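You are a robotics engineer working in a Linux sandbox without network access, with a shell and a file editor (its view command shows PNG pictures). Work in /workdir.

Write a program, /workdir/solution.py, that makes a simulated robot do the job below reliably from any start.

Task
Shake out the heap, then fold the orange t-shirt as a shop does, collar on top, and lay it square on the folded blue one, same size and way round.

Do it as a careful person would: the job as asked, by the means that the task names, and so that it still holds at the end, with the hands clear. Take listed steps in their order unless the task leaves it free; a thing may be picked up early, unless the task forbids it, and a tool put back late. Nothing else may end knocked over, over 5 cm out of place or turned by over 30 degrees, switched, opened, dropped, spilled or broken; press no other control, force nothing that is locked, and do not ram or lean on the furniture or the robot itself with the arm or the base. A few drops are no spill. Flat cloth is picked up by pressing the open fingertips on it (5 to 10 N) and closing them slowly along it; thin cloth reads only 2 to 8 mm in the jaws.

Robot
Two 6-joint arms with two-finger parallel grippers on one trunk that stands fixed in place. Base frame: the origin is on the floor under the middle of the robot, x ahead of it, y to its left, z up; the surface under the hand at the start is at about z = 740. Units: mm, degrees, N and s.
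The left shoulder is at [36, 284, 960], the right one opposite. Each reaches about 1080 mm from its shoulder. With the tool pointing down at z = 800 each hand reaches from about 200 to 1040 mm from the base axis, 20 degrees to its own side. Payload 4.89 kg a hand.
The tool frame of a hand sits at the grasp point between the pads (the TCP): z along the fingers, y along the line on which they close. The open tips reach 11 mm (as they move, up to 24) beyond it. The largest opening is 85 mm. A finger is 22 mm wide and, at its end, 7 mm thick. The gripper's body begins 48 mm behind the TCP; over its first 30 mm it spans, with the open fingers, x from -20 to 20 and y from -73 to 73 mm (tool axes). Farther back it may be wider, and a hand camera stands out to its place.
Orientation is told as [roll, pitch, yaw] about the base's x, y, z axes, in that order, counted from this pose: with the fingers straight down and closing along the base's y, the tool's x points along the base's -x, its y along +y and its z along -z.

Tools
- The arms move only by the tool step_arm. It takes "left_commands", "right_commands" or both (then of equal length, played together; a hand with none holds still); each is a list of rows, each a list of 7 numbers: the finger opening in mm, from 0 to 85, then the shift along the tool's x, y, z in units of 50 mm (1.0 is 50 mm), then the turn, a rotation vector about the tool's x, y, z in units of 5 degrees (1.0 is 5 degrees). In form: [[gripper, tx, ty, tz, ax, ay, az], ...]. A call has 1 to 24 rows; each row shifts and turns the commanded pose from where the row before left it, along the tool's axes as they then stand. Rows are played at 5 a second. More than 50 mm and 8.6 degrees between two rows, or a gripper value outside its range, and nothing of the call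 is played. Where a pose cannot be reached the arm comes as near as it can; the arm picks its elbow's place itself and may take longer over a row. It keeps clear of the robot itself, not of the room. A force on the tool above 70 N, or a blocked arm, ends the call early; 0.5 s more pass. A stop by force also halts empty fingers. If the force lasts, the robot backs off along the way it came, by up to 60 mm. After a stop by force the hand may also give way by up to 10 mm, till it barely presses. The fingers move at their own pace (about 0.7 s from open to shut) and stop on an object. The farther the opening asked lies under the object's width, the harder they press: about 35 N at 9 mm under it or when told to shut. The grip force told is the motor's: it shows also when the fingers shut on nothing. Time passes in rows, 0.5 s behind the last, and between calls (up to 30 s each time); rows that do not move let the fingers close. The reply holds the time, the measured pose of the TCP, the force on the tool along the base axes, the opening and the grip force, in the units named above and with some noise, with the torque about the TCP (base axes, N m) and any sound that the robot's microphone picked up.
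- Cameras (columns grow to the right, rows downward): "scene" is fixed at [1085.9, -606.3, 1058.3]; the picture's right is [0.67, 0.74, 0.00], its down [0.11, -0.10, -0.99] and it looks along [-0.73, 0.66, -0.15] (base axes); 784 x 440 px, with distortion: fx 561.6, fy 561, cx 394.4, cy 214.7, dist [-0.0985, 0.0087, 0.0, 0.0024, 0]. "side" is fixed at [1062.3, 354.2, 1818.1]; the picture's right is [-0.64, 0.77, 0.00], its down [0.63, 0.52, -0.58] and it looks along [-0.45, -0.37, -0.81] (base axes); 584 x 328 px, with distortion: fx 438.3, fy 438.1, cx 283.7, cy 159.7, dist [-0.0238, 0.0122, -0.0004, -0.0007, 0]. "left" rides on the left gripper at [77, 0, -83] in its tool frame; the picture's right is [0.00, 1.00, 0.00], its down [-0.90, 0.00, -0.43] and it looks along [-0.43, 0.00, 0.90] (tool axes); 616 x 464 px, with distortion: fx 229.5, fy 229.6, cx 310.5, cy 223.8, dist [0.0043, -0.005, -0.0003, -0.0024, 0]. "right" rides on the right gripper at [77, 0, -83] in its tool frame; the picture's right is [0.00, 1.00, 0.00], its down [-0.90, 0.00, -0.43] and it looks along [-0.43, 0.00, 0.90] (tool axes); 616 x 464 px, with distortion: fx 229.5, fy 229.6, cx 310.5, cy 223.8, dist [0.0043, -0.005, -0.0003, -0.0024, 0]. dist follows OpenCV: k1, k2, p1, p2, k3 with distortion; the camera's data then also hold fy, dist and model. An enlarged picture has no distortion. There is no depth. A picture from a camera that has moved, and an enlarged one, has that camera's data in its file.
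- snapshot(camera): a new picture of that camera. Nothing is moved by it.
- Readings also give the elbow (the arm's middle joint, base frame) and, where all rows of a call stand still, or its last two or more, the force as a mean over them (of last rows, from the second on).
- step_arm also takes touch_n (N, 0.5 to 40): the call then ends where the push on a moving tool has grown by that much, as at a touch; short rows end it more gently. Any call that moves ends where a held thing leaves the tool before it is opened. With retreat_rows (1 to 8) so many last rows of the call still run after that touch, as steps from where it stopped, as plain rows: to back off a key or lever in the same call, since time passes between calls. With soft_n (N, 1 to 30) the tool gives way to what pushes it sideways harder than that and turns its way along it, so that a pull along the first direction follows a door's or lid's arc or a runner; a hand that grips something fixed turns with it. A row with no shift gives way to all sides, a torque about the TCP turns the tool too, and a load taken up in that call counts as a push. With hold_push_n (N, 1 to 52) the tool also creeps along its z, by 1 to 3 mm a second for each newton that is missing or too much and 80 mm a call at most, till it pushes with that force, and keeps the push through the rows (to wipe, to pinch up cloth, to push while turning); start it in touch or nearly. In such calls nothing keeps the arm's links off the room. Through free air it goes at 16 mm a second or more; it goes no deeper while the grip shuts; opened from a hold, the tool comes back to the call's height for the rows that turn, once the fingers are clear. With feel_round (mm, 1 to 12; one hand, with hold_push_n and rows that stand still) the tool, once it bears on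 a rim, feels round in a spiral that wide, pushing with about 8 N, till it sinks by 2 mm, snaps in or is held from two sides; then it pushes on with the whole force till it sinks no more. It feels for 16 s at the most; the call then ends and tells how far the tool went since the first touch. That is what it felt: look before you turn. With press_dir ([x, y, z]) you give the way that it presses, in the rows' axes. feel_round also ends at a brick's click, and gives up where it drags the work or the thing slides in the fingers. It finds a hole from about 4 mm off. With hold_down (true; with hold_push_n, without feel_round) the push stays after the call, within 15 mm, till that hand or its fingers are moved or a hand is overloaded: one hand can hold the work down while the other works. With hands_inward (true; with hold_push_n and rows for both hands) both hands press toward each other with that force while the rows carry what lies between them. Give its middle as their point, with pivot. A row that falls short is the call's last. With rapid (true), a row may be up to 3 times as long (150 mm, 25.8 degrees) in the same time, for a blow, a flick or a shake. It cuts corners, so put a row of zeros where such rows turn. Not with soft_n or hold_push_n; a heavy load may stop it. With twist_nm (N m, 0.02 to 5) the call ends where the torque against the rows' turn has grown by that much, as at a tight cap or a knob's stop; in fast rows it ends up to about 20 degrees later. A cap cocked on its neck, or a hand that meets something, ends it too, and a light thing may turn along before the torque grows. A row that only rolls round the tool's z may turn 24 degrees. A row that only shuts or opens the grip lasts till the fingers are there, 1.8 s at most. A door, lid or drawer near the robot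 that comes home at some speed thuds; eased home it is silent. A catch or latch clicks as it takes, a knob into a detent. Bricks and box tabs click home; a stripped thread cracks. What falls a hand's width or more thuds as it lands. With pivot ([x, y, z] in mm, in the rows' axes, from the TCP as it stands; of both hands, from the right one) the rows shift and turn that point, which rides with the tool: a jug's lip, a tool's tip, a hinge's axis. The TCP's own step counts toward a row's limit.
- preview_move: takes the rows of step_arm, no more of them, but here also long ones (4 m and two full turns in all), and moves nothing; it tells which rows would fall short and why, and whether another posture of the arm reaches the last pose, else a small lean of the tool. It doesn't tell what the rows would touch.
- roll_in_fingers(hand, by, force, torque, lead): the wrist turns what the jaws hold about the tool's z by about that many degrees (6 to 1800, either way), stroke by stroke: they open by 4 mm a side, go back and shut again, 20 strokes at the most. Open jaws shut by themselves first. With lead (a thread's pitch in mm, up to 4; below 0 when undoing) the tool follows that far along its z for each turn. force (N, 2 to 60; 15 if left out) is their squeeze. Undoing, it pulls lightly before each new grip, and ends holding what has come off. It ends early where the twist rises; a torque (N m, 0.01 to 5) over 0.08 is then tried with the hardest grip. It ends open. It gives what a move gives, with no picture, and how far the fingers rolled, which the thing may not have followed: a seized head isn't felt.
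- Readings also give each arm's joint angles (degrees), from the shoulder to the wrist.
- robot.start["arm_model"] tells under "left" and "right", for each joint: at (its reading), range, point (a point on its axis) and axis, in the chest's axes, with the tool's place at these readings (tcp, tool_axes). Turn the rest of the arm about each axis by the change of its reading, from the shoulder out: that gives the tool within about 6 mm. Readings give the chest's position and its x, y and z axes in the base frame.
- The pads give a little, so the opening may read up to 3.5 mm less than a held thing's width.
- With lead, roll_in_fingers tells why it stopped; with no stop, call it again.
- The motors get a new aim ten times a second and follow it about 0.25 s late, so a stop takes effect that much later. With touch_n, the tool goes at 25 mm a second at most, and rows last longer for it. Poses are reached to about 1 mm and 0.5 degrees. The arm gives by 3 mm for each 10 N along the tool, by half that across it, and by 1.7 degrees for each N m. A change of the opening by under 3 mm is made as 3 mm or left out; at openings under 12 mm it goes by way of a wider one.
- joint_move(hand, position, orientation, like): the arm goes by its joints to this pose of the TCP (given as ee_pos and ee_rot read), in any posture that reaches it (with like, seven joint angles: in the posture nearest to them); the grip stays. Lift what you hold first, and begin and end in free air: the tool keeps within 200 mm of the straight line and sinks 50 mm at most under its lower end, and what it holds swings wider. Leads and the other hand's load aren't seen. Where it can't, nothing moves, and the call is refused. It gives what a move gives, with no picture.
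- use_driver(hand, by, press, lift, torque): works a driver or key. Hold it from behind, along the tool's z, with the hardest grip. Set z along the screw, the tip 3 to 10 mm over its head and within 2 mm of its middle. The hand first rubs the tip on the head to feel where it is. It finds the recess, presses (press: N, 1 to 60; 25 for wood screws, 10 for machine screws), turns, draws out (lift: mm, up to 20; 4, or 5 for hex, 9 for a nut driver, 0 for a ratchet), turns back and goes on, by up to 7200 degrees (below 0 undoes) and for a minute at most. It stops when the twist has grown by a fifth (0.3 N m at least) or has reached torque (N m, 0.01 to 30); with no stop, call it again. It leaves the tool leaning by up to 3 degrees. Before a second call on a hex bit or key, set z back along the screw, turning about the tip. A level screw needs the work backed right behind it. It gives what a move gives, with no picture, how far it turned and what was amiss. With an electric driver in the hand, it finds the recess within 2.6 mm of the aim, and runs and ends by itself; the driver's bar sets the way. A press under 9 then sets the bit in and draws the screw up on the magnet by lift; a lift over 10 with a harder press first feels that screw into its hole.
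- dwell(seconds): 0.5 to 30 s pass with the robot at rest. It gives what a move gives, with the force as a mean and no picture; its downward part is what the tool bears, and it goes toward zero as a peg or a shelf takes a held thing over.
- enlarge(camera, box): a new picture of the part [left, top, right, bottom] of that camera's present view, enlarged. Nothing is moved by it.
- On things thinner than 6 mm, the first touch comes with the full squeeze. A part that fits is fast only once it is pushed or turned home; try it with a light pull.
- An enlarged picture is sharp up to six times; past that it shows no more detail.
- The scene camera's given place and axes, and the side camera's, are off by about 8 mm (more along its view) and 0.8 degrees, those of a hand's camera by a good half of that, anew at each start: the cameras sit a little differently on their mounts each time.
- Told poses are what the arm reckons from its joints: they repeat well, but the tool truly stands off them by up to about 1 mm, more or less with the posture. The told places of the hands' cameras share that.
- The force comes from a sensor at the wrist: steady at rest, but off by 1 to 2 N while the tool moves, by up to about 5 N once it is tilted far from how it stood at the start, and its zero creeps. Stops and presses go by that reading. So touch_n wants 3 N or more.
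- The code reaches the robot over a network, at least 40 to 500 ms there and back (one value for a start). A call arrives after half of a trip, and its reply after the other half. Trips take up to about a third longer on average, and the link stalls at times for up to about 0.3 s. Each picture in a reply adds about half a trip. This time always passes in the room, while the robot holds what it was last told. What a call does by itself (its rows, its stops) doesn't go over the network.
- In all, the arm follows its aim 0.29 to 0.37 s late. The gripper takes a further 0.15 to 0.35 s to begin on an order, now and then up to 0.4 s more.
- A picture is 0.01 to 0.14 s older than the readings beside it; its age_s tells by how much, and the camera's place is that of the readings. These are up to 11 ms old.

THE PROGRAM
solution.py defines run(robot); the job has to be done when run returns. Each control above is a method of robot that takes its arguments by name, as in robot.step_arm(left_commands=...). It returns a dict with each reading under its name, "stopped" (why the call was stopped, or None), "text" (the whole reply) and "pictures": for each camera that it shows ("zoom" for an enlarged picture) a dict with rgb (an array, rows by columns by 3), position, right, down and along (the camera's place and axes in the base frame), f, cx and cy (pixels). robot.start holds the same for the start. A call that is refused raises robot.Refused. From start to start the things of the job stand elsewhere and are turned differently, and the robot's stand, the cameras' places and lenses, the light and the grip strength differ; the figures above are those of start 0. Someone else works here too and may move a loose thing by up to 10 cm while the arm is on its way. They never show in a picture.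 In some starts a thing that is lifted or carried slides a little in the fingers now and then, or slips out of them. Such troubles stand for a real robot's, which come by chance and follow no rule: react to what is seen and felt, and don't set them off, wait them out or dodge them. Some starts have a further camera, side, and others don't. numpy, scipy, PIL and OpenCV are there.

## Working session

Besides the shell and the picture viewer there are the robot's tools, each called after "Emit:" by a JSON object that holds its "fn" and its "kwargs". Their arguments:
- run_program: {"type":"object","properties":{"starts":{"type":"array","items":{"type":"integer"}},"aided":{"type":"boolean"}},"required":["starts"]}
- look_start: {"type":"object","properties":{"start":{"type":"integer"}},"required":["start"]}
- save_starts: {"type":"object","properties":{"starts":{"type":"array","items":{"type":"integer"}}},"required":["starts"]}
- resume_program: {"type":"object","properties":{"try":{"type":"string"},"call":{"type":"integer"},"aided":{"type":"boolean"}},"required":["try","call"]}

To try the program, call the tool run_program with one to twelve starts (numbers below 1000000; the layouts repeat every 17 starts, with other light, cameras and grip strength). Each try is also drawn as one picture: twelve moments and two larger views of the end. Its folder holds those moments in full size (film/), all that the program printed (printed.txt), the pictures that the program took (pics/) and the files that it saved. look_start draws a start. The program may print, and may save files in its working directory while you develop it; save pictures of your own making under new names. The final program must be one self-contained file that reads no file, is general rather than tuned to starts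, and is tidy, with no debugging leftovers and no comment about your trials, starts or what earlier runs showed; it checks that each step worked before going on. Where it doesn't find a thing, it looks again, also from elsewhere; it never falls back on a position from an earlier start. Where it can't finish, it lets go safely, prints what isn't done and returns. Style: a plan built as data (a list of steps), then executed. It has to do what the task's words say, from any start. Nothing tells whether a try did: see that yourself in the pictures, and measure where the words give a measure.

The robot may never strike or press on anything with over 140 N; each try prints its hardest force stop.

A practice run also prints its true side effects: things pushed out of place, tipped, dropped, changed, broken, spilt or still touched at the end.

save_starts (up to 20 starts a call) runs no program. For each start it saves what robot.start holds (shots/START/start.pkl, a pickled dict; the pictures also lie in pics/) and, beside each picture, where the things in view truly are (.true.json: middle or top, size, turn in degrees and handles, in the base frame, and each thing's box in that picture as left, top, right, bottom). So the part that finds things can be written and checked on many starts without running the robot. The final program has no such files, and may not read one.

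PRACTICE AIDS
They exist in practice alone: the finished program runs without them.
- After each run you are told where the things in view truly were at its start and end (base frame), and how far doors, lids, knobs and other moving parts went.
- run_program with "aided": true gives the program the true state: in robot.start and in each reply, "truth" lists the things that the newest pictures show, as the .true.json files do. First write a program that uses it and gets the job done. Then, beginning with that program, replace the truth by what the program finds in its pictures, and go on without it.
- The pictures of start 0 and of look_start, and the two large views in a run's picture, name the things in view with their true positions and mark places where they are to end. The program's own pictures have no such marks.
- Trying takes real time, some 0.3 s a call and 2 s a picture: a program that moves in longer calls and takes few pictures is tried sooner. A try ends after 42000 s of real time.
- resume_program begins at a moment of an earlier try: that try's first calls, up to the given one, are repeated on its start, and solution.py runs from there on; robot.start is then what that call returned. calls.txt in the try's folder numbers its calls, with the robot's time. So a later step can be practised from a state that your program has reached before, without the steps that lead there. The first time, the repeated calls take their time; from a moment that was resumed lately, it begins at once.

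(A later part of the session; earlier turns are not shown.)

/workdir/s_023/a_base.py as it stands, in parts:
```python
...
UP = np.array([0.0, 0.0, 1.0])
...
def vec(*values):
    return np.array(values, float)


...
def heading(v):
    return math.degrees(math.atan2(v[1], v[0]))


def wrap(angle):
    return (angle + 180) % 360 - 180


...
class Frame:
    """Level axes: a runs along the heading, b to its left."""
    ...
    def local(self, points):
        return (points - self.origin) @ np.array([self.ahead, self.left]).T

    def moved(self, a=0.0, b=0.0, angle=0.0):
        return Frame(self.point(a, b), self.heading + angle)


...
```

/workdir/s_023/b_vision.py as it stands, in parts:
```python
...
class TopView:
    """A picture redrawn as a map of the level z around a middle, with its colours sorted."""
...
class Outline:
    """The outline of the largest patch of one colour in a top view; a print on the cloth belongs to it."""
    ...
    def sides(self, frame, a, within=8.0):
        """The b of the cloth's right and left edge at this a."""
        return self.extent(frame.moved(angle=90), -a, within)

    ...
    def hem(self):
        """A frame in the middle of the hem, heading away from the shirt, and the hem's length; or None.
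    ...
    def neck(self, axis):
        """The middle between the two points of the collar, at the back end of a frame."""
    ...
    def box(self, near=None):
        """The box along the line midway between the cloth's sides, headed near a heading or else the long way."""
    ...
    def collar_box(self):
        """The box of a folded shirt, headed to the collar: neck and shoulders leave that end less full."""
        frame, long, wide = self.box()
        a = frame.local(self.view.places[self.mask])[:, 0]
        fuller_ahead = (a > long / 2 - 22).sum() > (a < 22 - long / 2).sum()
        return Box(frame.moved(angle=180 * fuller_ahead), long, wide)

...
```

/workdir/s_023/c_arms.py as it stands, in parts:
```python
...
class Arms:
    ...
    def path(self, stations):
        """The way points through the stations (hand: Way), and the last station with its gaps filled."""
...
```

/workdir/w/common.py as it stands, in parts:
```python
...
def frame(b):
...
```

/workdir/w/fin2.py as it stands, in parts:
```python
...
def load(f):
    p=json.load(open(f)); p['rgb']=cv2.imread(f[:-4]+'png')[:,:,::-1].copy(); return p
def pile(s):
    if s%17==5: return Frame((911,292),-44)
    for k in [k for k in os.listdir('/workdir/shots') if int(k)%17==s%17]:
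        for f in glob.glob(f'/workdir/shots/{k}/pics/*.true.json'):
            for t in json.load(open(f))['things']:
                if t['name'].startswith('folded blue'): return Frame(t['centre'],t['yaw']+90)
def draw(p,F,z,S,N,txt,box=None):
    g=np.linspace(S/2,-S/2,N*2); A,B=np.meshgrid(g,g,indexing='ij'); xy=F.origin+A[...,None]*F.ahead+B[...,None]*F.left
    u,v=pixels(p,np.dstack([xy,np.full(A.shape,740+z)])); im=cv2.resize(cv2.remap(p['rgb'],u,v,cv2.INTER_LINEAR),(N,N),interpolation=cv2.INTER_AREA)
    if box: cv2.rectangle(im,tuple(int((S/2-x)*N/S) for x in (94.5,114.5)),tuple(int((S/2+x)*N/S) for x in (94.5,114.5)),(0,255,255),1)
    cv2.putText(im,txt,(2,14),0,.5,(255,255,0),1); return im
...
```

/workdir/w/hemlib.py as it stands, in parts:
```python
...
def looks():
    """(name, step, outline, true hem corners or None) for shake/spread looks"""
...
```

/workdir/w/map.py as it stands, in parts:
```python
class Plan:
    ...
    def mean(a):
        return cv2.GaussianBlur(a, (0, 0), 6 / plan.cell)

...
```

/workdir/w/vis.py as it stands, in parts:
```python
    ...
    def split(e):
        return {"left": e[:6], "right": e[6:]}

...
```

View /workdir/runs/025_start15/film.png

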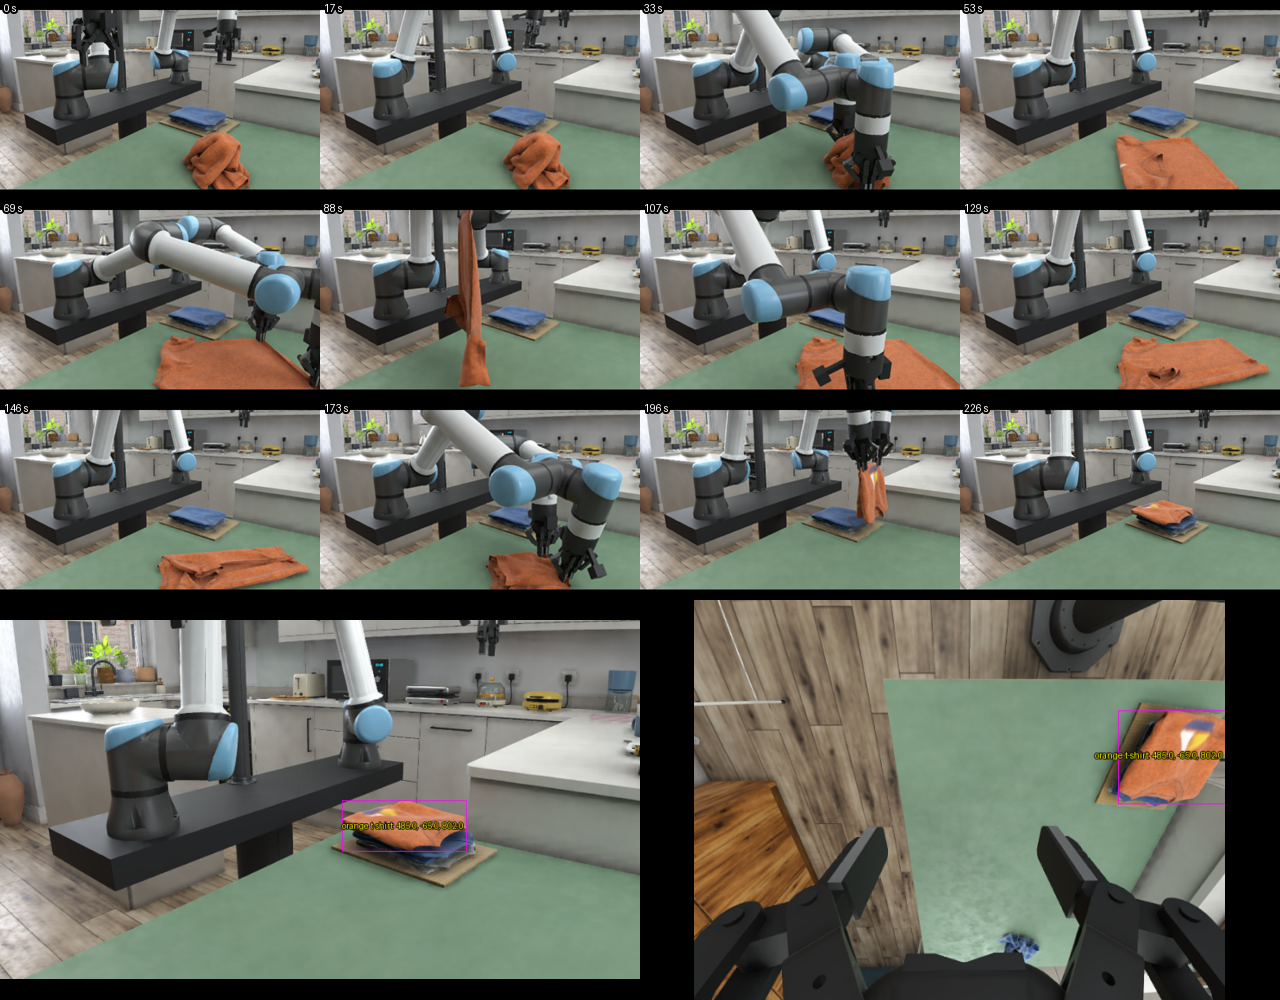

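```bash
cd /workdir && ls runs | tail -45 | tr '\n' ' '; cat w/looks2.py; cat w/neck.py; ls runs/024_start333 runs/024_start333/pics | head -80 | tr '\n' ' '
```

```text
017_start7 017_start8 019_start204 019_start209 019_start210 019_start213 019_start215 019_start217 020_start12 020_start16 020_start204 020_start217 020_start3 020_start8 021_start309 021_start310 021_start317 021_start319 021_start321 021_start322 022_start16 023_start309 023_start322 023_start323 023_start324 023_start325 023_start328 024_start327 024_start329 024_start330 024_start331 024_start332 024_start333 024_start334 024_start335 024_start336 024_start337 024_start338 024_start339 025_start1 025_start10 025_start15 025_start16 025_start3 025_start7 # looks2.py RUN START N first last span: the zoom pictures of an unaided try
import sys; a=sys.argv[1:]; exec(open('/workdir/w/fin2.py').read().split("if __name__")[0])
Z=sorted(glob.glob(f'/workdir/runs/{a[0]}_start{a[1]}/pics/*zoom.json'),key=lambda f:int(os.path.basename(f).split('_')[0])); N=int(a[2]); ims=[]
for f in Z[int(a[3]):int(a[4]) or None]:
    p=load(f); v=TopView(p,vec(700,-100),800,750,5.); m=largest(morph(v.orange,cv2.MORPH_OPEN,1))
    if m.sum()<600 or v.blue.sum()>1100 and p['position'][2]<1190: continue
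    q=v.places[m]; c=(q.min(0)+q.max(0))/2; ims.append(draw(p,Frame(c,0),8,float(a[5]) or max(np.ptp(q,axis=0).max()*1.12,330),N,os.path.basename(f)[:3]))
W=1600//N; ims+=[ims[0]*0]*(-len(ims)%W if len(ims)>W else 0); cv2.imwrite('/workdir/w/o.jpg',np.vstack([np.hstack(ims[i:i+W]) for i in range(0,len(ims),W)])[:,:,::-1],[1,90])
import sys,glob,pickle,re,ast
exec(open('/workdir/s/a_base.py').read()); exec(open('/workdir/s/b_vision.py').read())
ims=[]
for d in sorted(sum((glob.glob(f'/workdir/runs/{r}_*') for r in sys.argv[1:]),[])):
    L=pickle.load(open(d+'/looks.pkl','rb')); step=None; rec={}
    for l in open(d+'/log.txt'):
        if l.startswith('STEP'): step=l[5:].strip()
        m=re.match(r'LOOK (\d+) orange z (\S+).*box \[\s*(\S+)\s+(\S+)\s*\] \S+ \S+ (.*)',l)
        if m:
            if 'square it up' in rec: break
            rec[step]=m
    if 'square it up' not in rec: continue
    out=d.split('/')[-1]; col=[]
    for k in ('spread the shirt','fold in the far side','fold in the near side','fold up the hem','square it up'):
        m=rec[k]; p=L[int(m[1])]; p=dict(p,position=p['position']-740*UP); z=float(m[2]); v=TopView(p,vec(float(m[3]),float(m[4])),380,z); o=Outline(v,v.orange); t=ast.literal_eval(m[5]); n=vec(*t['neck'][:2])
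        if k[0:2]=='sp': h=o.hem()[0]; ax=Frame(h.origin,heading(h.origin-o.neck(h))); out+=f' | skew {wrap(ax.heading-h.heading):.1f} neck b {ax.local(n)[1]:.0f}'
        elif 'side' in k: out+=f' | {ax.local(n)[1]:.0f} {o.sides(ax,-340).round()}'
        else: F=o.box(heading(o.middle-n))[0]; out+=f' | {F.local(n)[1]:.0f}'
        if k[:2]=='sp' or 'side' in k:
            A,B=np.meshgrid(np.linspace(-450,-300,100),np.linspace(-130,130,173),indexing='ij'); xy=ax.origin+A[...,None]*ax.ahead+B[...,None]*ax.left
            u,vv=pixels(p,np.dstack([xy,np.full(A.shape,5.)])); im=cv2.remap(p['rgb'],u,vv,cv2.INTER_CUBIC); im[:,86]=0
            a,b=ax.local(n); cv2.circle(im,(int((b+130)/1.5),int((a+450)/1.5)),2,(0,0,255),-1); cv2.putText(im,d.split('/')[-1][1:].replace('start',''),(2,10),0,.4,(0,0,0),1); col.append(im)
    ims.append(np.vstack(col)); print(out)
ims+=[ims[0]*0]*(-len(ims)%9 if len(ims)>9 else 0); cv2.imwrite('/workdir/w/o.jpg',np.vstack([np.hstack(ims[i:i+9]) for i in range(0,len(ims),9)])[:,:,::-1],[1,92])
runs/024_start333: calls.txt film film.png pics printed.txt solution.py  runs/024_start333/pics: 000_left.json 000_left.png 000_right.json 000_right.png 000_scene.json 000_scene.png 000_side.json 000_side.png 002_left.json 002_left.png 003_right.json 003_right.png 005_left.json 005_left.png 006_right.json 006_right.png 009_left.json 009_left.png 010_right.json 010_right.png 017_zoom.json 017_zoom.png 020_zoom.json 020_zoom.png 022_zoom.json 022_zoom.png 025_left.json 025_left.png 026_right.json 026_right.png 037_zoom.json 037_zoom.png 040_left.json 040_left.png 041_right.json 041_right.png 049_zoom.json 049_zoom.png 052_left.json 052_left.png 053_right.json 053_right.png 061_zoom.json 061_zoom.png 063_left.json 063_left.png 064_right.json 064_right.png 072_zoom.json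 072_zoom.png 074_left.json 074_left.png 075_right.json 075_right.png 083_zoom.json 083_zoom.png 085_zoom.json 085_zoom.png 087_zoom.json 087_zoom.png 090_left.json 090_left.png 091_right.json 091_right.png 095_left.json 095_left.png 096_right.json 096_right.png 101_zoom.json 101_zoom.png 
```

```bash
cd /workdir && cat > w/trail.py <<'E'
# trail.py N run_start...: strip, parcel and first lay on the pile, with the collar's offset at each
import sys; a=sys.argv[1:]; exec(open('/workdir/w/fin2.py').read().split("if __name__")[0])
N=int(a[0]); cols=[]
for name in a[1:]:
    run,s=name.split('_'); s=int(s); d=f'/workdir/runs/{run}_start{s}'
    Z=[load(f) for f in sorted(glob.glob(d+'/pics/*zoom.json'),key=lambda f:int(os.path.basename(f).split('_')[0]))]
    P=pile(s); j=len(Z)-1
    while TopView(Z[j],P.origin,130,784,2.).blue.sum()<6000: j-=1
    v=TopView(Z[j],P.origin,200,784); Pc=Outline(v,v.blue).collar_box().frame
    out=name; col=[]
    for k,z,S in ((j-3,743,470),(j-2,752,310)):
        v=TopView(Z[k],vec(650,-150),520,z,1.); o=Outline(v,v.orange); B=o.box(45); F=B.frame; n=F.local(o.neck(F))
        out+=f' | {B.long:.0f}x{B.wide:.0f} h {F.heading:.1f} neck {n[1]:.0f}'
        if S>400: out+=' mid '+str([round(o.sides(F,x).mean()) for x in (-170,-120,-40,40,120,190)])+' w '+str([round(np.ptp(o.sides(F,x))) for x in (-170,-120,-40,40,120,190)])
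        else: out+=' mid '+str([round(o.sides(F,x).mean()) for x in (-70,0,90)])
        col.append(draw(Z[k],F.moved(angle=180),z-735,S,N,name))
    v=TopView(Z[j+1],P.origin,260,806); o=Outline(v,v.orange); B=o.box(Pc.heading); n=o.neck(B.frame.moved(angle=180))
    out+=f' | {B.long:.0f}x{B.wide:.0f} turn {wrap(B.frame.heading-Pc.heading):.1f} off {Pc.local(B.frame.origin).round()} neck own {B.frame.local(n)[1]:.0f} pile {Pc.local(n)[1]:.0f}'
    col.append(draw(Z[j+1],Pc,66,310,N,name,1)); cols.append(np.vstack(col)); print(out)
cv2.imwrite('/workdir/w/o.jpg',np.hstack(cols[:1600//N])[:,:,::-1],[1,92])
E
python w/trail.py 320 024_333 023_324 025_16 025_1 024_330 023_309 023_322 023_323 023_325 023_328 024_327 024_329 024_331 024_332 024_334 024_335 024_336 024_337 024_338 024_339 025_10 025_15 025_3 025_7 && echo ok
```

```text
024_333 | 441x190 h 45.0 neck -10 mid [1, -1, -2, -1, 0, 1] w [187, 186, 182, 175, 167, 154] | 219x188 h 44.7 neck -11 mid [0, 0, 1] | 226x197 turn -3.7 off [ 6. -3.] neck own -21 pile -31
023_324 | 442x178 h 44.5 neck 6 mid [-1, 0, 0, 0, 1, 0] w [175, 178, 172, 171, 166, 159] | 218x175 h 45.8 neck 6 mid [0, 0, 1] | 237x188 turn -0.3 off [2. 5.] neck own 15 pile 19
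025_16 | 427x183 h 47.6 neck 3 mid [0, 0, 1, 1, -1, 5] w [176, 183, 180, 173, 151, 147] | 223x197 h 46.4 neck 5 mid [0, -1, 2] | 221x195 turn 1.3 off [-5.  6.] neck own 7 pile 15
025_1 | 454x190 h 48.8 neck 16 mid [1, -2, -3, -2, -1, 0] w [187, 187, 178, 176, 169, 161] | 226x187 h 48.1 neck 20 mid [1, 0, 3] | 233x191 turn -0.9 off [-2.  7.] neck own 17 pile 22
024_330 | 435x185 h 43.3 neck 6 mid [0, 0, 1, 1, 0, -3] w [183, 185, 176, 171, 165, 151] | 218x182 h 44.0 neck 8 mid [1, 0, 1] | 221x181 turn 1.7 off [-1.  8.] neck own 2 pile 14
023_309 | 439x186 h 53.7 neck 3 mid [-3, 0, -3, -3, 0, 1] w [176, 186, 176, 174, 173, 162] | 217x183 h 55.2 neck 9 mid [1, 0, -1] | 224x185 turn 0.3 off [2. 0.] neck own 2 pile 3
023_322 | 437x193 h 45.1 neck 2 mid [0, 2, 0, 0, 0, 5] w [192, 190, 177, 170, 160, 159] | 231x194 h 47.1 neck 1 mid [-1, 1, 0] | 230x202 turn 0.2 off [-2.  0.] neck own -2 pile -1
023_323 | 442x195 h 43.2 neck -1 mid [1, -1, -4, -3, -1, 2] w [194, 193, 174, 171, 164, 152] | 222x192 h 42.6 neck -1 mid [0, 0, 0] | 227x191 turn -1.9 off [2. 1.] neck own -4 pile -7
023_325 | 430x178 h 45.4 neck -6 mid [0, 0, -1, 0, 0, 2] w [178, 177, 171, 165, 155, 147] | 219x175 h 45.0 neck -3 mid [-1, 0, 0] | 226x185 turn -3.1 off [ 3. -4.] neck own -2 pile -12
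023_328 | 444x192 h 56.0 neck -6 mid [0, -1, -2, -1, -1, 1] w [191, 190, 178, 176, 167, 161] | 225x190 h 56.0 neck -1 mid [0, -1, 2] | 233x193 turn 1.7 off [-0.  4.] neck own 2 pile 9
024_327 | 441x185 h 48.6 neck 15 mid [1, -1, -1, 1, -1, -2] w [182, 183, 171, 159, 156, 149] | 221x182 h 45.8 neck 11 mid [1, 0, 2] | 232x197 turn -1.1 off [ 2. -1.] neck own 12 pile 9
024_329 | 441x184 h 52.9 neck -4 mid [2, 1, -1, -1, 0, 2] w [179, 183, 174, 171, 163, 158] | 221x182 h 52.7 neck -6 mid [1, 1, 2] | 230x192 turn -1.4 off [-2.  1.] neck own -8 pile -9
024_331 | 436x190 h 51.5 neck -12 mid [0, -2, -5, -3, -2, 3] w [187, 186, 177, 175, 169, 161] | 221x186 h 51.4 neck -7 mid [-2, 0, -1] | 228x196 turn -0.6 off [ 0. -2.] neck own -10 pile -13
024_332 | 439x185 h 45.2 neck -2 mid [0, 0, 0, 0, 0, 3] w [184, 184, 177, 173, 168, 161] | 219x181 h 45.8 neck 1 mid [-1, 0, 1] | 230x192 turn 3.6 off [0. 4.] neck own -0 pile 11
024_334 | 431x187 h 46.3 neck -2 mid [2, -1, -2, -1, -1, -3] w [182, 185, 175, 165, 158, 146] | 219x182 h 41.9 neck -6 mid [1, 0, 3] | 233x185 turn -0.1 off [ 7. -0.] neck own -12 pile -12
024_335 | 441x177 h 50.2 neck -2 mid [0, 0, 0, 0, 0, 0] w [177, 174, 168, 164, 157, 150] | 222x175 h 51.6 neck -1 mid [-1, -1, 1] | 220x172 turn 4.5 off [-6.  8.] neck own -9 pile 8
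024_336 | 443x183 h 42.6 neck 0 mid [2, 0, 0, 0, 0, 1] w [179, 181, 171, 168, 160, 141] | 220x180 h 41.2 neck -1 mid [1, 0, 1] | 233x193 turn -1.9 off [ 6. -0.] neck own 0 pile -3
024_337 | 443x196 h 43.8 neck -5 mid [1, -1, -4, -3, -1, 0] w [195, 193, 183, 181, 175, 159] | 218x192 h 42.8 neck 1 mid [0, 0, 3] | 226x197 turn -0.6 off [9. 2.] neck own 2 pile 3
024_338 | 434x199 h 46.1 neck -6 mid [1, -2, 0, 1, -2, -4] w [198, 195, 178, 163, 155, 148] | 218x193 h 44.7 neck -8 mid [1, 0, 4] | 231x204 turn -3.2 off [3. 1.] neck own -5 pile -11
024_339 | 435x183 h 43.9 neck 3 mid [0, 0, 0, 0, -1, 2] w [180, 181, 176, 169, 157, 141] | 221x183 h 44.4 neck 3 mid [-1, -1, 0] | 226x204 turn -2.2 off [-3. -0.] neck own -11 pile -16
025_10 | 439x183 h 45.3 neck -6 mid [0, -1, -1, -1, -1, 5] w [181, 181, 175, 166, 159, 152] | 224x180 h 44.0 neck -6 mid [1, 0, 0] | 233x193 turn 0.3 off [ 5. -0.] neck own -5 pile -5
025_15 | 445x193 h 49.0 neck 5 mid [1, -2, -2, -1, -2, 0] w [190, 188, 181, 173, 160, 149] | 223x191 h 49.5 neck 4 mid [1, 0, 3] | 230x197 turn 0.2 off [1. 2.] neck own 3 pile 6
025_3 | 436x182 h 53.0 neck -9 mid [0, 0, -1, -1, -1, 0] w [181, 181, 171, 166, 162, 154] | 222x177 h 52.6 neck -6 mid [0, 0, 1] | 229x181 turn 3.0 off [2. 2.] neck own -4 pile 4
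025_7 | 437x183 h 45.8 neck 2 mid [0, 0, -2, -1, -1, 2] w [182, 181, 173, 171, 167, 160] | 218x181 h 47.5 neck 2 mid [0, 0, 3] | 231x192 turn -0.9 off [-3.  3.] neck own -3 pile -2
ok
```

View /workdir/w/o.jpg

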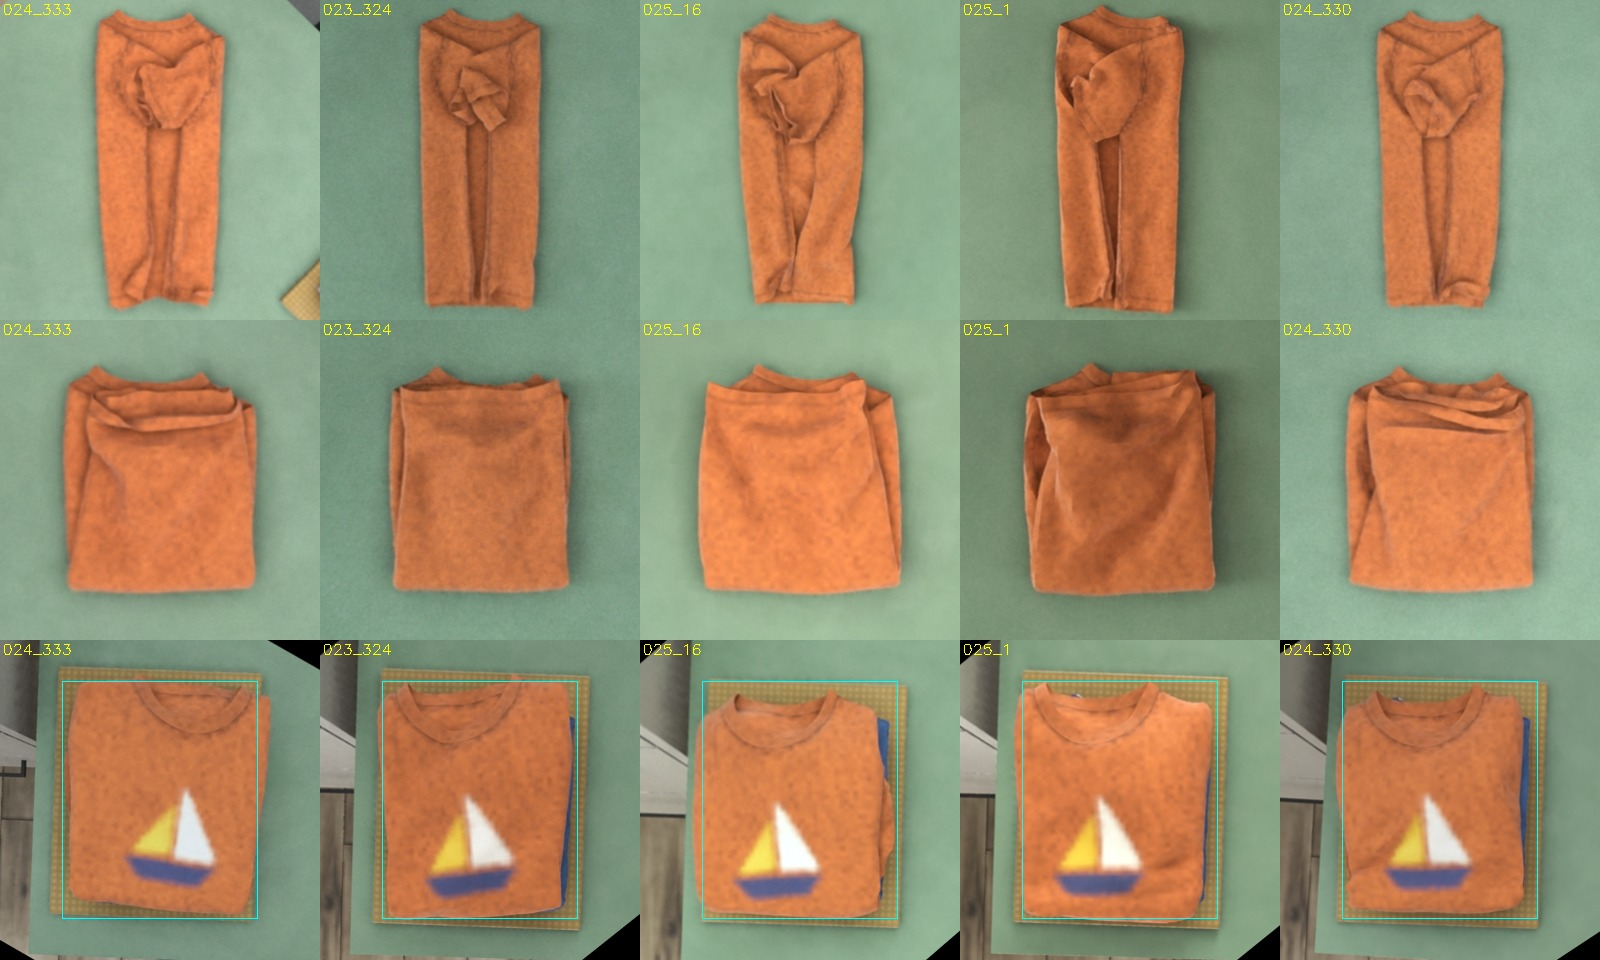

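```bash
cd /workdir && cat > w/trail2.py <<'E'
# trail2.py N run_start...: spread, far fold, near fold in the axis frame
import sys; a=sys.argv[1:]; exec(open('/workdir/w/fin2.py').read().split("if __name__")[0])
N=int(a[0]); cols=[]
for name in a[1:]:
    run,s=name.split('_'); s=int(s); d=f'/workdir/runs/{run}_start{s}'
    Z=[load(f) for f in sorted(glob.glob(d+'/pics/*zoom.json'),key=lambda f:int(os.path.basename(f).split('_')[0]))]
    P=pile(s); j=len(Z)-1
    while TopView(Z[j],P.origin,130,784,2.).blue.sum()<6000: j-=1
    O={}; k=j-3
    while True:
        v=TopView(Z[k],vec(650,-150),520,743,1.); O[k]=Outline(v,v.orange); h=O[k].hem()
        if h and O[k].area>120000: break
        k-=1
    ax=Frame(h[0].origin,heading(h[0].origin-O[k].neck(h[0]))); out=f'{name:8} skew {wrap(ax.heading-h[0].heading):5.1f} sh {O[k].sides(ax,-340).round()}'; col=[]
    for i in range(k,j-2):
        n=ax.local(O[i].neck(ax))
        if i>k: out+=f' | neck {n[1]:3.0f} sides {O[i].sides(ax,-350).round()} {O[i].sides(ax,-200).round()} {O[i].sides(ax,-30).round()}'
        if i in (k,j-4,j-3):
            im=draw(Z[i],ax.moved(-210,angle=180),5,520,N,name); im[:,N//2]=0; col.append(im)
    print(out); cols.append(np.vstack(col))
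cv2.imwrite('/workdir/w/o.jpg',np.hstack(cols[:1600//N])[:,:,::-1],[1,92])
E
python w/trail2.py 320 024_333 024_327 024_331 025_1 025_3 023_324 025_16 024_330 023_309 023_322 023_323 023_325 023_328 024_329 024_332 024_334 024_335 024_336 024_337 024_338 024_339 025_10 025_15 025_7 && echo ok
```

```text
024_333  skew  -1.5 sh [-196.  226.] | neck  -4 sides [-88. 172.] [-85. 156.] [-70. 160.] | neck  -2 sides [-86. 102.] [-82.  96.] [-69.  90.]
024_327  skew  -0.1 sh [-214.  192.] | neck  -2 sides [-103.  183.] [-108.  165.] [-162.  161.] | neck  -9 sides [-108.  178.] [-87. 163.] [-75. 170.] | neck  -5 sides [-106.   77.] [-89.  78.] [-72.  81.]
024_331  skew  -1.8 sh [-202.  187.] | neck   0 sides [-83. 169.] [-84. 159.] [-79. 151.] | neck   4 sides [-81. 109.] [-82.  94.] [-77.  87.]
025_1    skew   2.2 sh [-214.  249.] | neck  -2 sides [-109.  224.] [-100.  165.] [-84. 161.] | neck   4 sides [-105.   84.] [-97.  81.] [-82.  81.]
025_3    skew  -0.6 sh [-191.  206.] | neck  -4 sides [-87. 192.] [-85. 161.] [-80. 155.] | neck  -2 sides [-85.  97.] [-83.  85.] [-80.  77.]
023_324  skew   0.8 sh [-201.  202.] | neck  -2 sides [-92. 180.] [-90. 159.] [-81. 154.] | neck   6 sides [-89.  88.] [-86.  86.] [-81.  78.]
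025_16   skew   4.4 sh [-181.  157.] | neck  -3 sides [-94. 144.] [-96. 157.] [-83. 148.] | neck  -2 sides [-94.  85.] [-96.  84.] [-81.  68.]
024_330  skew  -0.2 sh [-205.  218.] | neck   1 sides [-97. 197.] [-91. 161.] [-82. 156.] | neck   6 sides [-93.  91.] [-89.  85.] [-87.  69.]
023_309  skew  -1.5 sh [-205.  202.] | neck  -5 sides [-99. 185.] [-92. 160.] [-78. 155.] | neck  -0 sides [-95.  87.] [-90.  85.] [-79.  87.]
023_322  skew   0.6 sh [-204.  167.] | neck  -2 sides [-99. 147.] [-94. 153.] [-85. 147.] | neck   3 sides [-94.  97.] [-90.  86.] [-82.  77.]
023_323  skew   0.1 sh [-210.  205.] | neck  -3 sides [-95. 194.] [-93. 163.] [-86. 155.] | neck   7 sides [-92. 103.] [-88.  85.] [-80.  75.]
023_325  skew   1.5 sh [-200.  211.] | neck  -2 sides [-83. 184.] [-78. 159.] [-54. 160.] | neck   3 sides [-79.  98.] [-75.  94.] [-62.  85.]
023_328  skew   0.9 sh [-205.  214.] | neck  -2 sides [-92. 203.] [-89. 165.] [-85. 157.] | neck   3 sides [-89. 104.] [-87.  91.] [-80.  82.]
024_329  skew  -1.1 sh [-226.  236.] | neck  -5 sides [-94. 191.] [-91. 156.] [-80. 152.] | neck  -0 sides [-89.  95.] [-86.  87.] [-79.  81.]
024_332  skew  -0.1 sh [-203.  219.] | neck  -2 sides [-89. 195.] [-85. 159.] [-78. 147.] | neck   7 sides [-84. 101.] [-79.  96.] [-72.  90.]
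024_334  skew  -0.1 sh [-192.  217.] | neck  -1 sides [-92. 202.] [-96. 163.] [-155.  159.] | neck -11 sides [-96. 193.] [-88. 164.] [-74. 173.] | neck  -7 sides [-92.  90.] [-86.  87.] [-70.  82.]
024_335  skew  -2.2 sh [-190.  195.] | neck  -5 sides [-90. 191.] [-87. 161.] [-85. 149.] | neck  -0 sides [-87.  90.] [-83.  84.] [-76.  75.]
024_336  skew  -3.0 sh [-197.  186.] | neck  -1 sides [-91. 176.] [-97. 161.] [-139.  159.] | neck  -4 sides [-92. 172.] [-82. 162.] [-66. 165.] | neck  -2 sides [-91.  89.] [-86.  85.] [-76.  77.]
024_337  skew  -1.9 sh [-205.  204.] | neck  -1 sides [-93. 192.] [-86. 166.] [-69. 164.] | neck  -1 sides [-92. 103.] [-86.  97.] [-72.  94.]
024_338  skew  -0.5 sh [-193.  216.] | neck  -3 sides [-100.  203.] [-105.  163.] [-162.  158.] | neck  -8 sides [-101.  198.] [-81. 161.] [-80. 162.] | neck  -6 sides [-99.  98.] [-81.  87.] [-77.  74.]
024_339  skew   1.1 sh [-202.  231.] | neck  -3 sides [-96. 196.] [-93. 158.] [-84. 149.] | neck   0 sides [-94.  89.] [-91.  82.] [-79.  65.]
025_10   skew   2.4 sh [-195.  197.] | neck  -2 sides [-88. 191.] [-87. 160.] [-81. 147.] | neck   2 sides [-86.  97.] [-85.  85.] [-77.  75.]
025_15   skew   1.6 sh [-197.  213.] | neck  -0 sides [-101.  199.] [-100.  165.] [-156.  158.] | neck  -6 sides [-103.  199.] [-94. 165.] [-78. 167.] | neck  -3 sides [-101.   88.] [-93.  85.] [-76.  77.]
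025_7    skew  -0.7 sh [-188.  188.] | neck  -2 sides [-94. 179.] [-91. 160.] [-85. 151.] | neck   0 sides [-93.  90.] [-90.  82.] [-83.  79.]
ok
```

View /workdir/w/o.jpg

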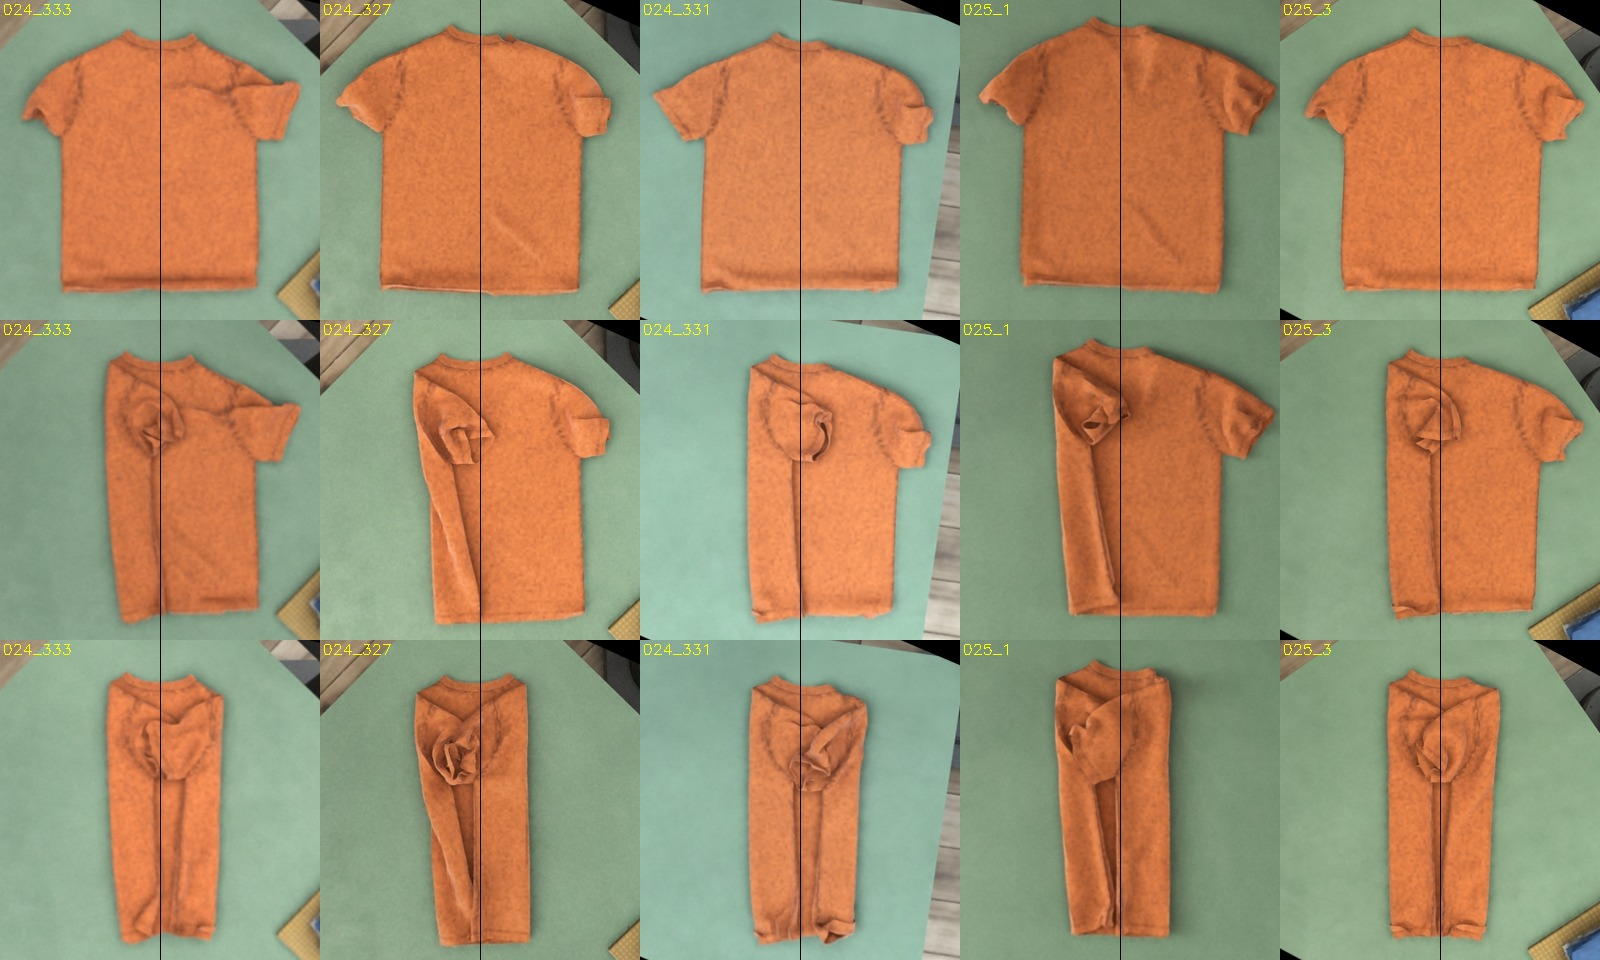

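```bash
cd /workdir && cat > w/neckpile.py <<'E'
import sys,glob,pickle,re,ast
exec(open('/workdir/s/a_base.py').read()); exec(open('/workdir/s/b_vision.py').read())
for d in sorted(sum((glob.glob(f'/workdir/runs/{r}_*') for r in sys.argv[1:]),[])):
    try: L=pickle.load(open(d+'/looks.pkl','rb'))
    except Exception: continue
    step=None; blue=None
    for l in open(d+'/log.txt'):
        if l.startswith('STEP'): step=l[5:].strip()
        m=re.match(r'LOOK (\d+) (\w+) z (\S+).*box \[\s*(\S+)\s+(\S+)\s*\] (\S+) \S+ (.*)',l)
        if not m: continue
        t=ast.literal_eval(m[7]) if m[7][0]=='{' else None
        if m[2]=='blue': blue=(Frame((float(m[4]),float(m[5])),float(m[6])),t)
        elif step in('square it up','check the pile') and t and blue[1]:
            p=L[int(m[1])]; p=dict(p,position=p['position']-740*UP); v=TopView(p,blue[0].origin,270,float(m[3])); o=Outline(v,v.orange)
            B=o.box(blue[0].heading); n=o.neck(B.frame.moved(angle=180)); T=Frame(blue[1]['centre'],blue[1]['yaw']+90)
            print(d.split('/')[-1],m[1],f'seen {blue[0].local(n)[1]:.0f} true {T.local(vec(*t["neck"][:2]))[1]:.0f} diff {blue[0].local(n-vec(*t["neck"][:2]))[1]:.0f}')
E
python w/neckpile.py 017 020 022 025; cat s/x1.py s/x2.py s/x3.py s/x4.py
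```

```text
017_start1 12 seen 20 true 21 diff -834
017_start14 18 seen -5 true -4 diff -238
017_start2 10 seen -7 true -7 diff -150
017_start3 9 seen 0 true 1 diff -239
017_start8 8 seen -31 true -37 diff -723
020_start12 8 seen -8 true -6 diff -794
020_start16 8 seen -12 true -8 diff -884
020_start204 8 seen 25 true 25 diff -738
020_start204 9 seen 3 true 5 diff -740
020_start217 9 seen 4 true 4 diff -61
020_start3 8 seen -5 true -3 diff -238
020_start8 8 seen -7 true -3 diff -729
025_start1 8 seen 22 true 24 diff -830
025_start1 9 seen 21 true 21 diff -828
025_start1 10 seen 21 true 22 diff -829
025_start10 10 seen -5 true -4 diff -225
025_start10 11 seen -4 true -2 diff -225
025_start10 12 seen -3 true 0 diff -227
025_start15 11 seen 6 true 6 diff 49
025_start15 12 seen -0 true 2 diff 47
025_start15 13 seen -6 true -4 diff 48
025_start16 10 seen 16 true 18 diff -882
025_start3 8 seen 5 true 4 diff -235
025_start3 9 seen -6 true -4 diff -238
025_start3 10 seen 7 true 10 diff -239
025_start7 10 seen -1 true 2 diff -773
025_start7 11 seen -3 true 1 diff -774
025_start7 12 seen -8 true -4 diff -774
def peek(job, tag, F):
    r = job.arms.robot.snapshot(camera='scene'); t = _truth(r)
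    if t:
        oc = np.array(t['own_corners'], float); note('PEEK', tag, np.c_[F.local(oc[:, :2]), oc[:, 2] - 740].round().astype(int).tolist(), F.local(np.array(t['neck'][:2])).round(), t['neck'][2] - 740)

def parcel_way(frame, z, pitches, roll=0):
    def way(hand, pitch, roll):
        side = SIDE[hand]
        return Way(at(frame.point(0, side * PARCEL_HALF), z), lean(tool(frame.heading - 90 * side, pitch), frame.ahead, roll))

    def cost(hand, change, way):
        s = stretch(hand, way.place, way.R)
        return max(change, -3 * change) + 5 * abs(np.clip(s, MOST_BENT, MOST_STRETCHED - 3) - s)

    options = []
    for rolled in range(-30, 46, 5):
        best = {hand: min(((cost(hand, change, w), change, w) for change in range(-20, 31, 2) for w in [way(hand, pitch + change, rolled)]), key=lambda o: o[0])
                for hand, pitch in zip(SIDE, pitches)}
        ways = {hand: b[2] for hand, b in best.items()}
        options.append((sum(b[0] for b in best.values()) + 0.3 * abs(rolled - roll) + 3 * max(38 - gap(ways), 0), rolled, [b[1] for b in best.values()], ways))
    o = min(options, key=lambda o: o[0]); note('    way', round(o[0]), o[1], o[2], round(gap(o[3])))
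    ways = o[3]
    shift = sum(within_reach(hand, way.place, way.R)[0] - way.place for hand, way in ways.items())
    return {hand: way._replace(place=way.place + shift) for hand, way in ways.items()}

def carry_to_pile(job, edge, to_collar, floor, long):
    arms, end = job.arms, 22 - long / 2
    pitches = close_abreast(job.pile.frame.moved(end), job.pile_top, PARCEL_HALF, (6, 16), most=MOST_PITCH)
    job.take(parcel_grips(edge, pitches), 50, floor + 3)
    job.expect(job.pile.frame.origin, 450, job.pile_top + 16)
    lifting = [(edge.moved(to_collar * a), floor + z) for a, z in ((40, 110), (130, 210), (140, 240))]
    beyond = job.pile.frame.moved(job.pile.long / 2 + 15)
    arms.move(*(parcel_way(frame, z, pitches) for frame, z in [*lifting, *swing(lifting[-1][0], beyond, (job.pile_top + 220, job.pile_top + 210))])); peek(job, 'beyond', beyond)
    def station(a, z, roll=20):
        return parcel_way(job.pile.frame.moved(a), job.pile_top + z, pitches, roll)
    arms.move(station(end + 170, 170), station(end + 115, 135), station(end + 38, 60), station(end, 15)); peek(job, 'laid', job.pile.frame)
    arms.release(both(Way(opening=36)), station(end - 18, 24), station(end - 45, 24), station(end - 45, 100))
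def run(robot):
    job = restore(robot)
    for step in PLAN[6:]:
        try: step.action(job, *step.arguments)
        except (Missed, Spoilt) as e: print(e); break
KEYS = {15: [917.1, -901.0, 1114.8], 32: [769.6, 444.3, 1114.0], 13: [1083.9, -685.7, 1086.7], 30: [1186.4, -521.6, 1153.3], 4: [1372.6, -86.6, 1103.3], 21: [157.8, -577.9, 1205.4]}
import os
_places, _grips, _run, _fold = side_places, side_grips, run, fold_over
#       order, hem shift, sleeve shift (a, b)
VAR = {15: ('sleeve', 14, (0, 0)), 32: ('hem', 0, (0, 0)), 13: ('sleeve', 28, (0, 0)), 30: ('hem', -20, (-15, 0)), 4: ('sleeve', 14, (15, -20)), 21: None}
V = None
def side_places(job, side):
    p = _places(job, side)
    return dict(reversed(p.items())) if V and V[0] == 'hem' else p
def side_grips(job, places):
    if V and job.axis.local(next(iter(places.values())))[1] < 0:
        places = dict([next(iter(places.items()))])
    parts, grips = _grips(job, places); job.parts = parts; note('   parts', parts, {h: (job.axis.local(g.place).round(), round(g.yaw), g.pitch) for h, g in grips.items()})
    return parts, grips
def fold_over(job, landings, **k):
    if V and len(landings) == 1:
        for h in landings:
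            a, b = (V[1], 0) if job.parts[h] == 'hem' else V[2]
            landings[h] = landings[h] + at(a * job.axis.ahead + b * job.axis.left, 0)
    _fold(job, landings, **k)
TAUT = 0
MOST_SETBACKS = 0
def run(robot):
    global V
    key = min(KEYS, key=lambda s: length(vec(*KEYS[s]) - robot.start['pictures']['scene']['position'])); V = VAR[key]
    note('KEY', key, V, os.getcwd(), os.path.exists('/workdir/runs'))
    _run(robot)
import os
START = int(os.getcwd().split('start')[-1]); FAULT = {2: 'reflat', 3: 'slip_shake', 7: 'slip_carry', 1: 'face_up', 8: 'off_pile', 14: 'spoil_far'}.get(START % 17)
note('FAULT', FAULT); DONE = []
def once(name):
    if FAULT == name and not DONE: DONE.append(1); note('  INJECT', name); return True
_flat, _lay, _follow, _fo = lies_flat, lay_down, follow_pile, fold_over
def lies_flat(shirt): return False if once('reflat') else _flat(shirt)
def lay_down(job, frame, half, way, opening):
    if once('slip_shake'): job.arms.move({'left': Way(opening=20)}, {'left': Way(opening=0)}, REST, REST)
    if once('face_up'): way = [(-110, 330), (70, 120), (170, 12)]; job.by_the_cuffs = False
    _lay(job, frame, half, way, opening)
def follow_pile(job):
    if once('slip_carry'):
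        job.arms.move({'right': Way(opening=25)}, {'right': Way(job.arms.place('right') + vec(0, -40, 30), opening=25)}, {'right': Way(opening=0)}, REST, REST)
    _follow(job)
    if once('off_pile'): job.true_pile = job.pile; job.pile = job.pile._replace(frame=job.pile.frame.moved(30, -28, 8))
_carry = carry_to_pile
def carry_to_pile(job, *a):
    _carry(job, *a)
    if hasattr(job, 'true_pile'): job.pile = job.true_pile; del job.true_pile
def fold_over(job, *a, **k):
    _fo(job, *a, **k)
    if once('spoil_far'): raise Spoilt('injected')
MOST_SETBACKS = 5
def run(robot):
    arms = Arms(robot); new = Arms.winding
    cases = [{"left": Grip(vec(403, 75), 4, 0), "right": Grip(vec(796, 103), 184, 0)},
             {"left": Grip(vec(700, 0), -190, 0)}]
    for name, winding in (("old", lambda self, goal: []), ("new", new)):
        for grips in cases:
            Arms.winding = new; arms.travel({})
            Arms.winding = winding
            try:
                arms.hover(grips, 30); said = "there"
            except Spoilt as e:
                said = str(e) + " / " + arms.reading["text"][:200].replace("\n", " ")
            print(name, said, [(arms.pose(h)[0].round().tolist(), arms.reading[h + "_ee_rot"], arms.reading[h + "_joint angles"][-1], round(twist(h, *arms.pose(h)))) for h in grips])
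    arms.travel({}); print("parked", [arms.reading[h + "_ee_rot"] for h in SIDE])
```

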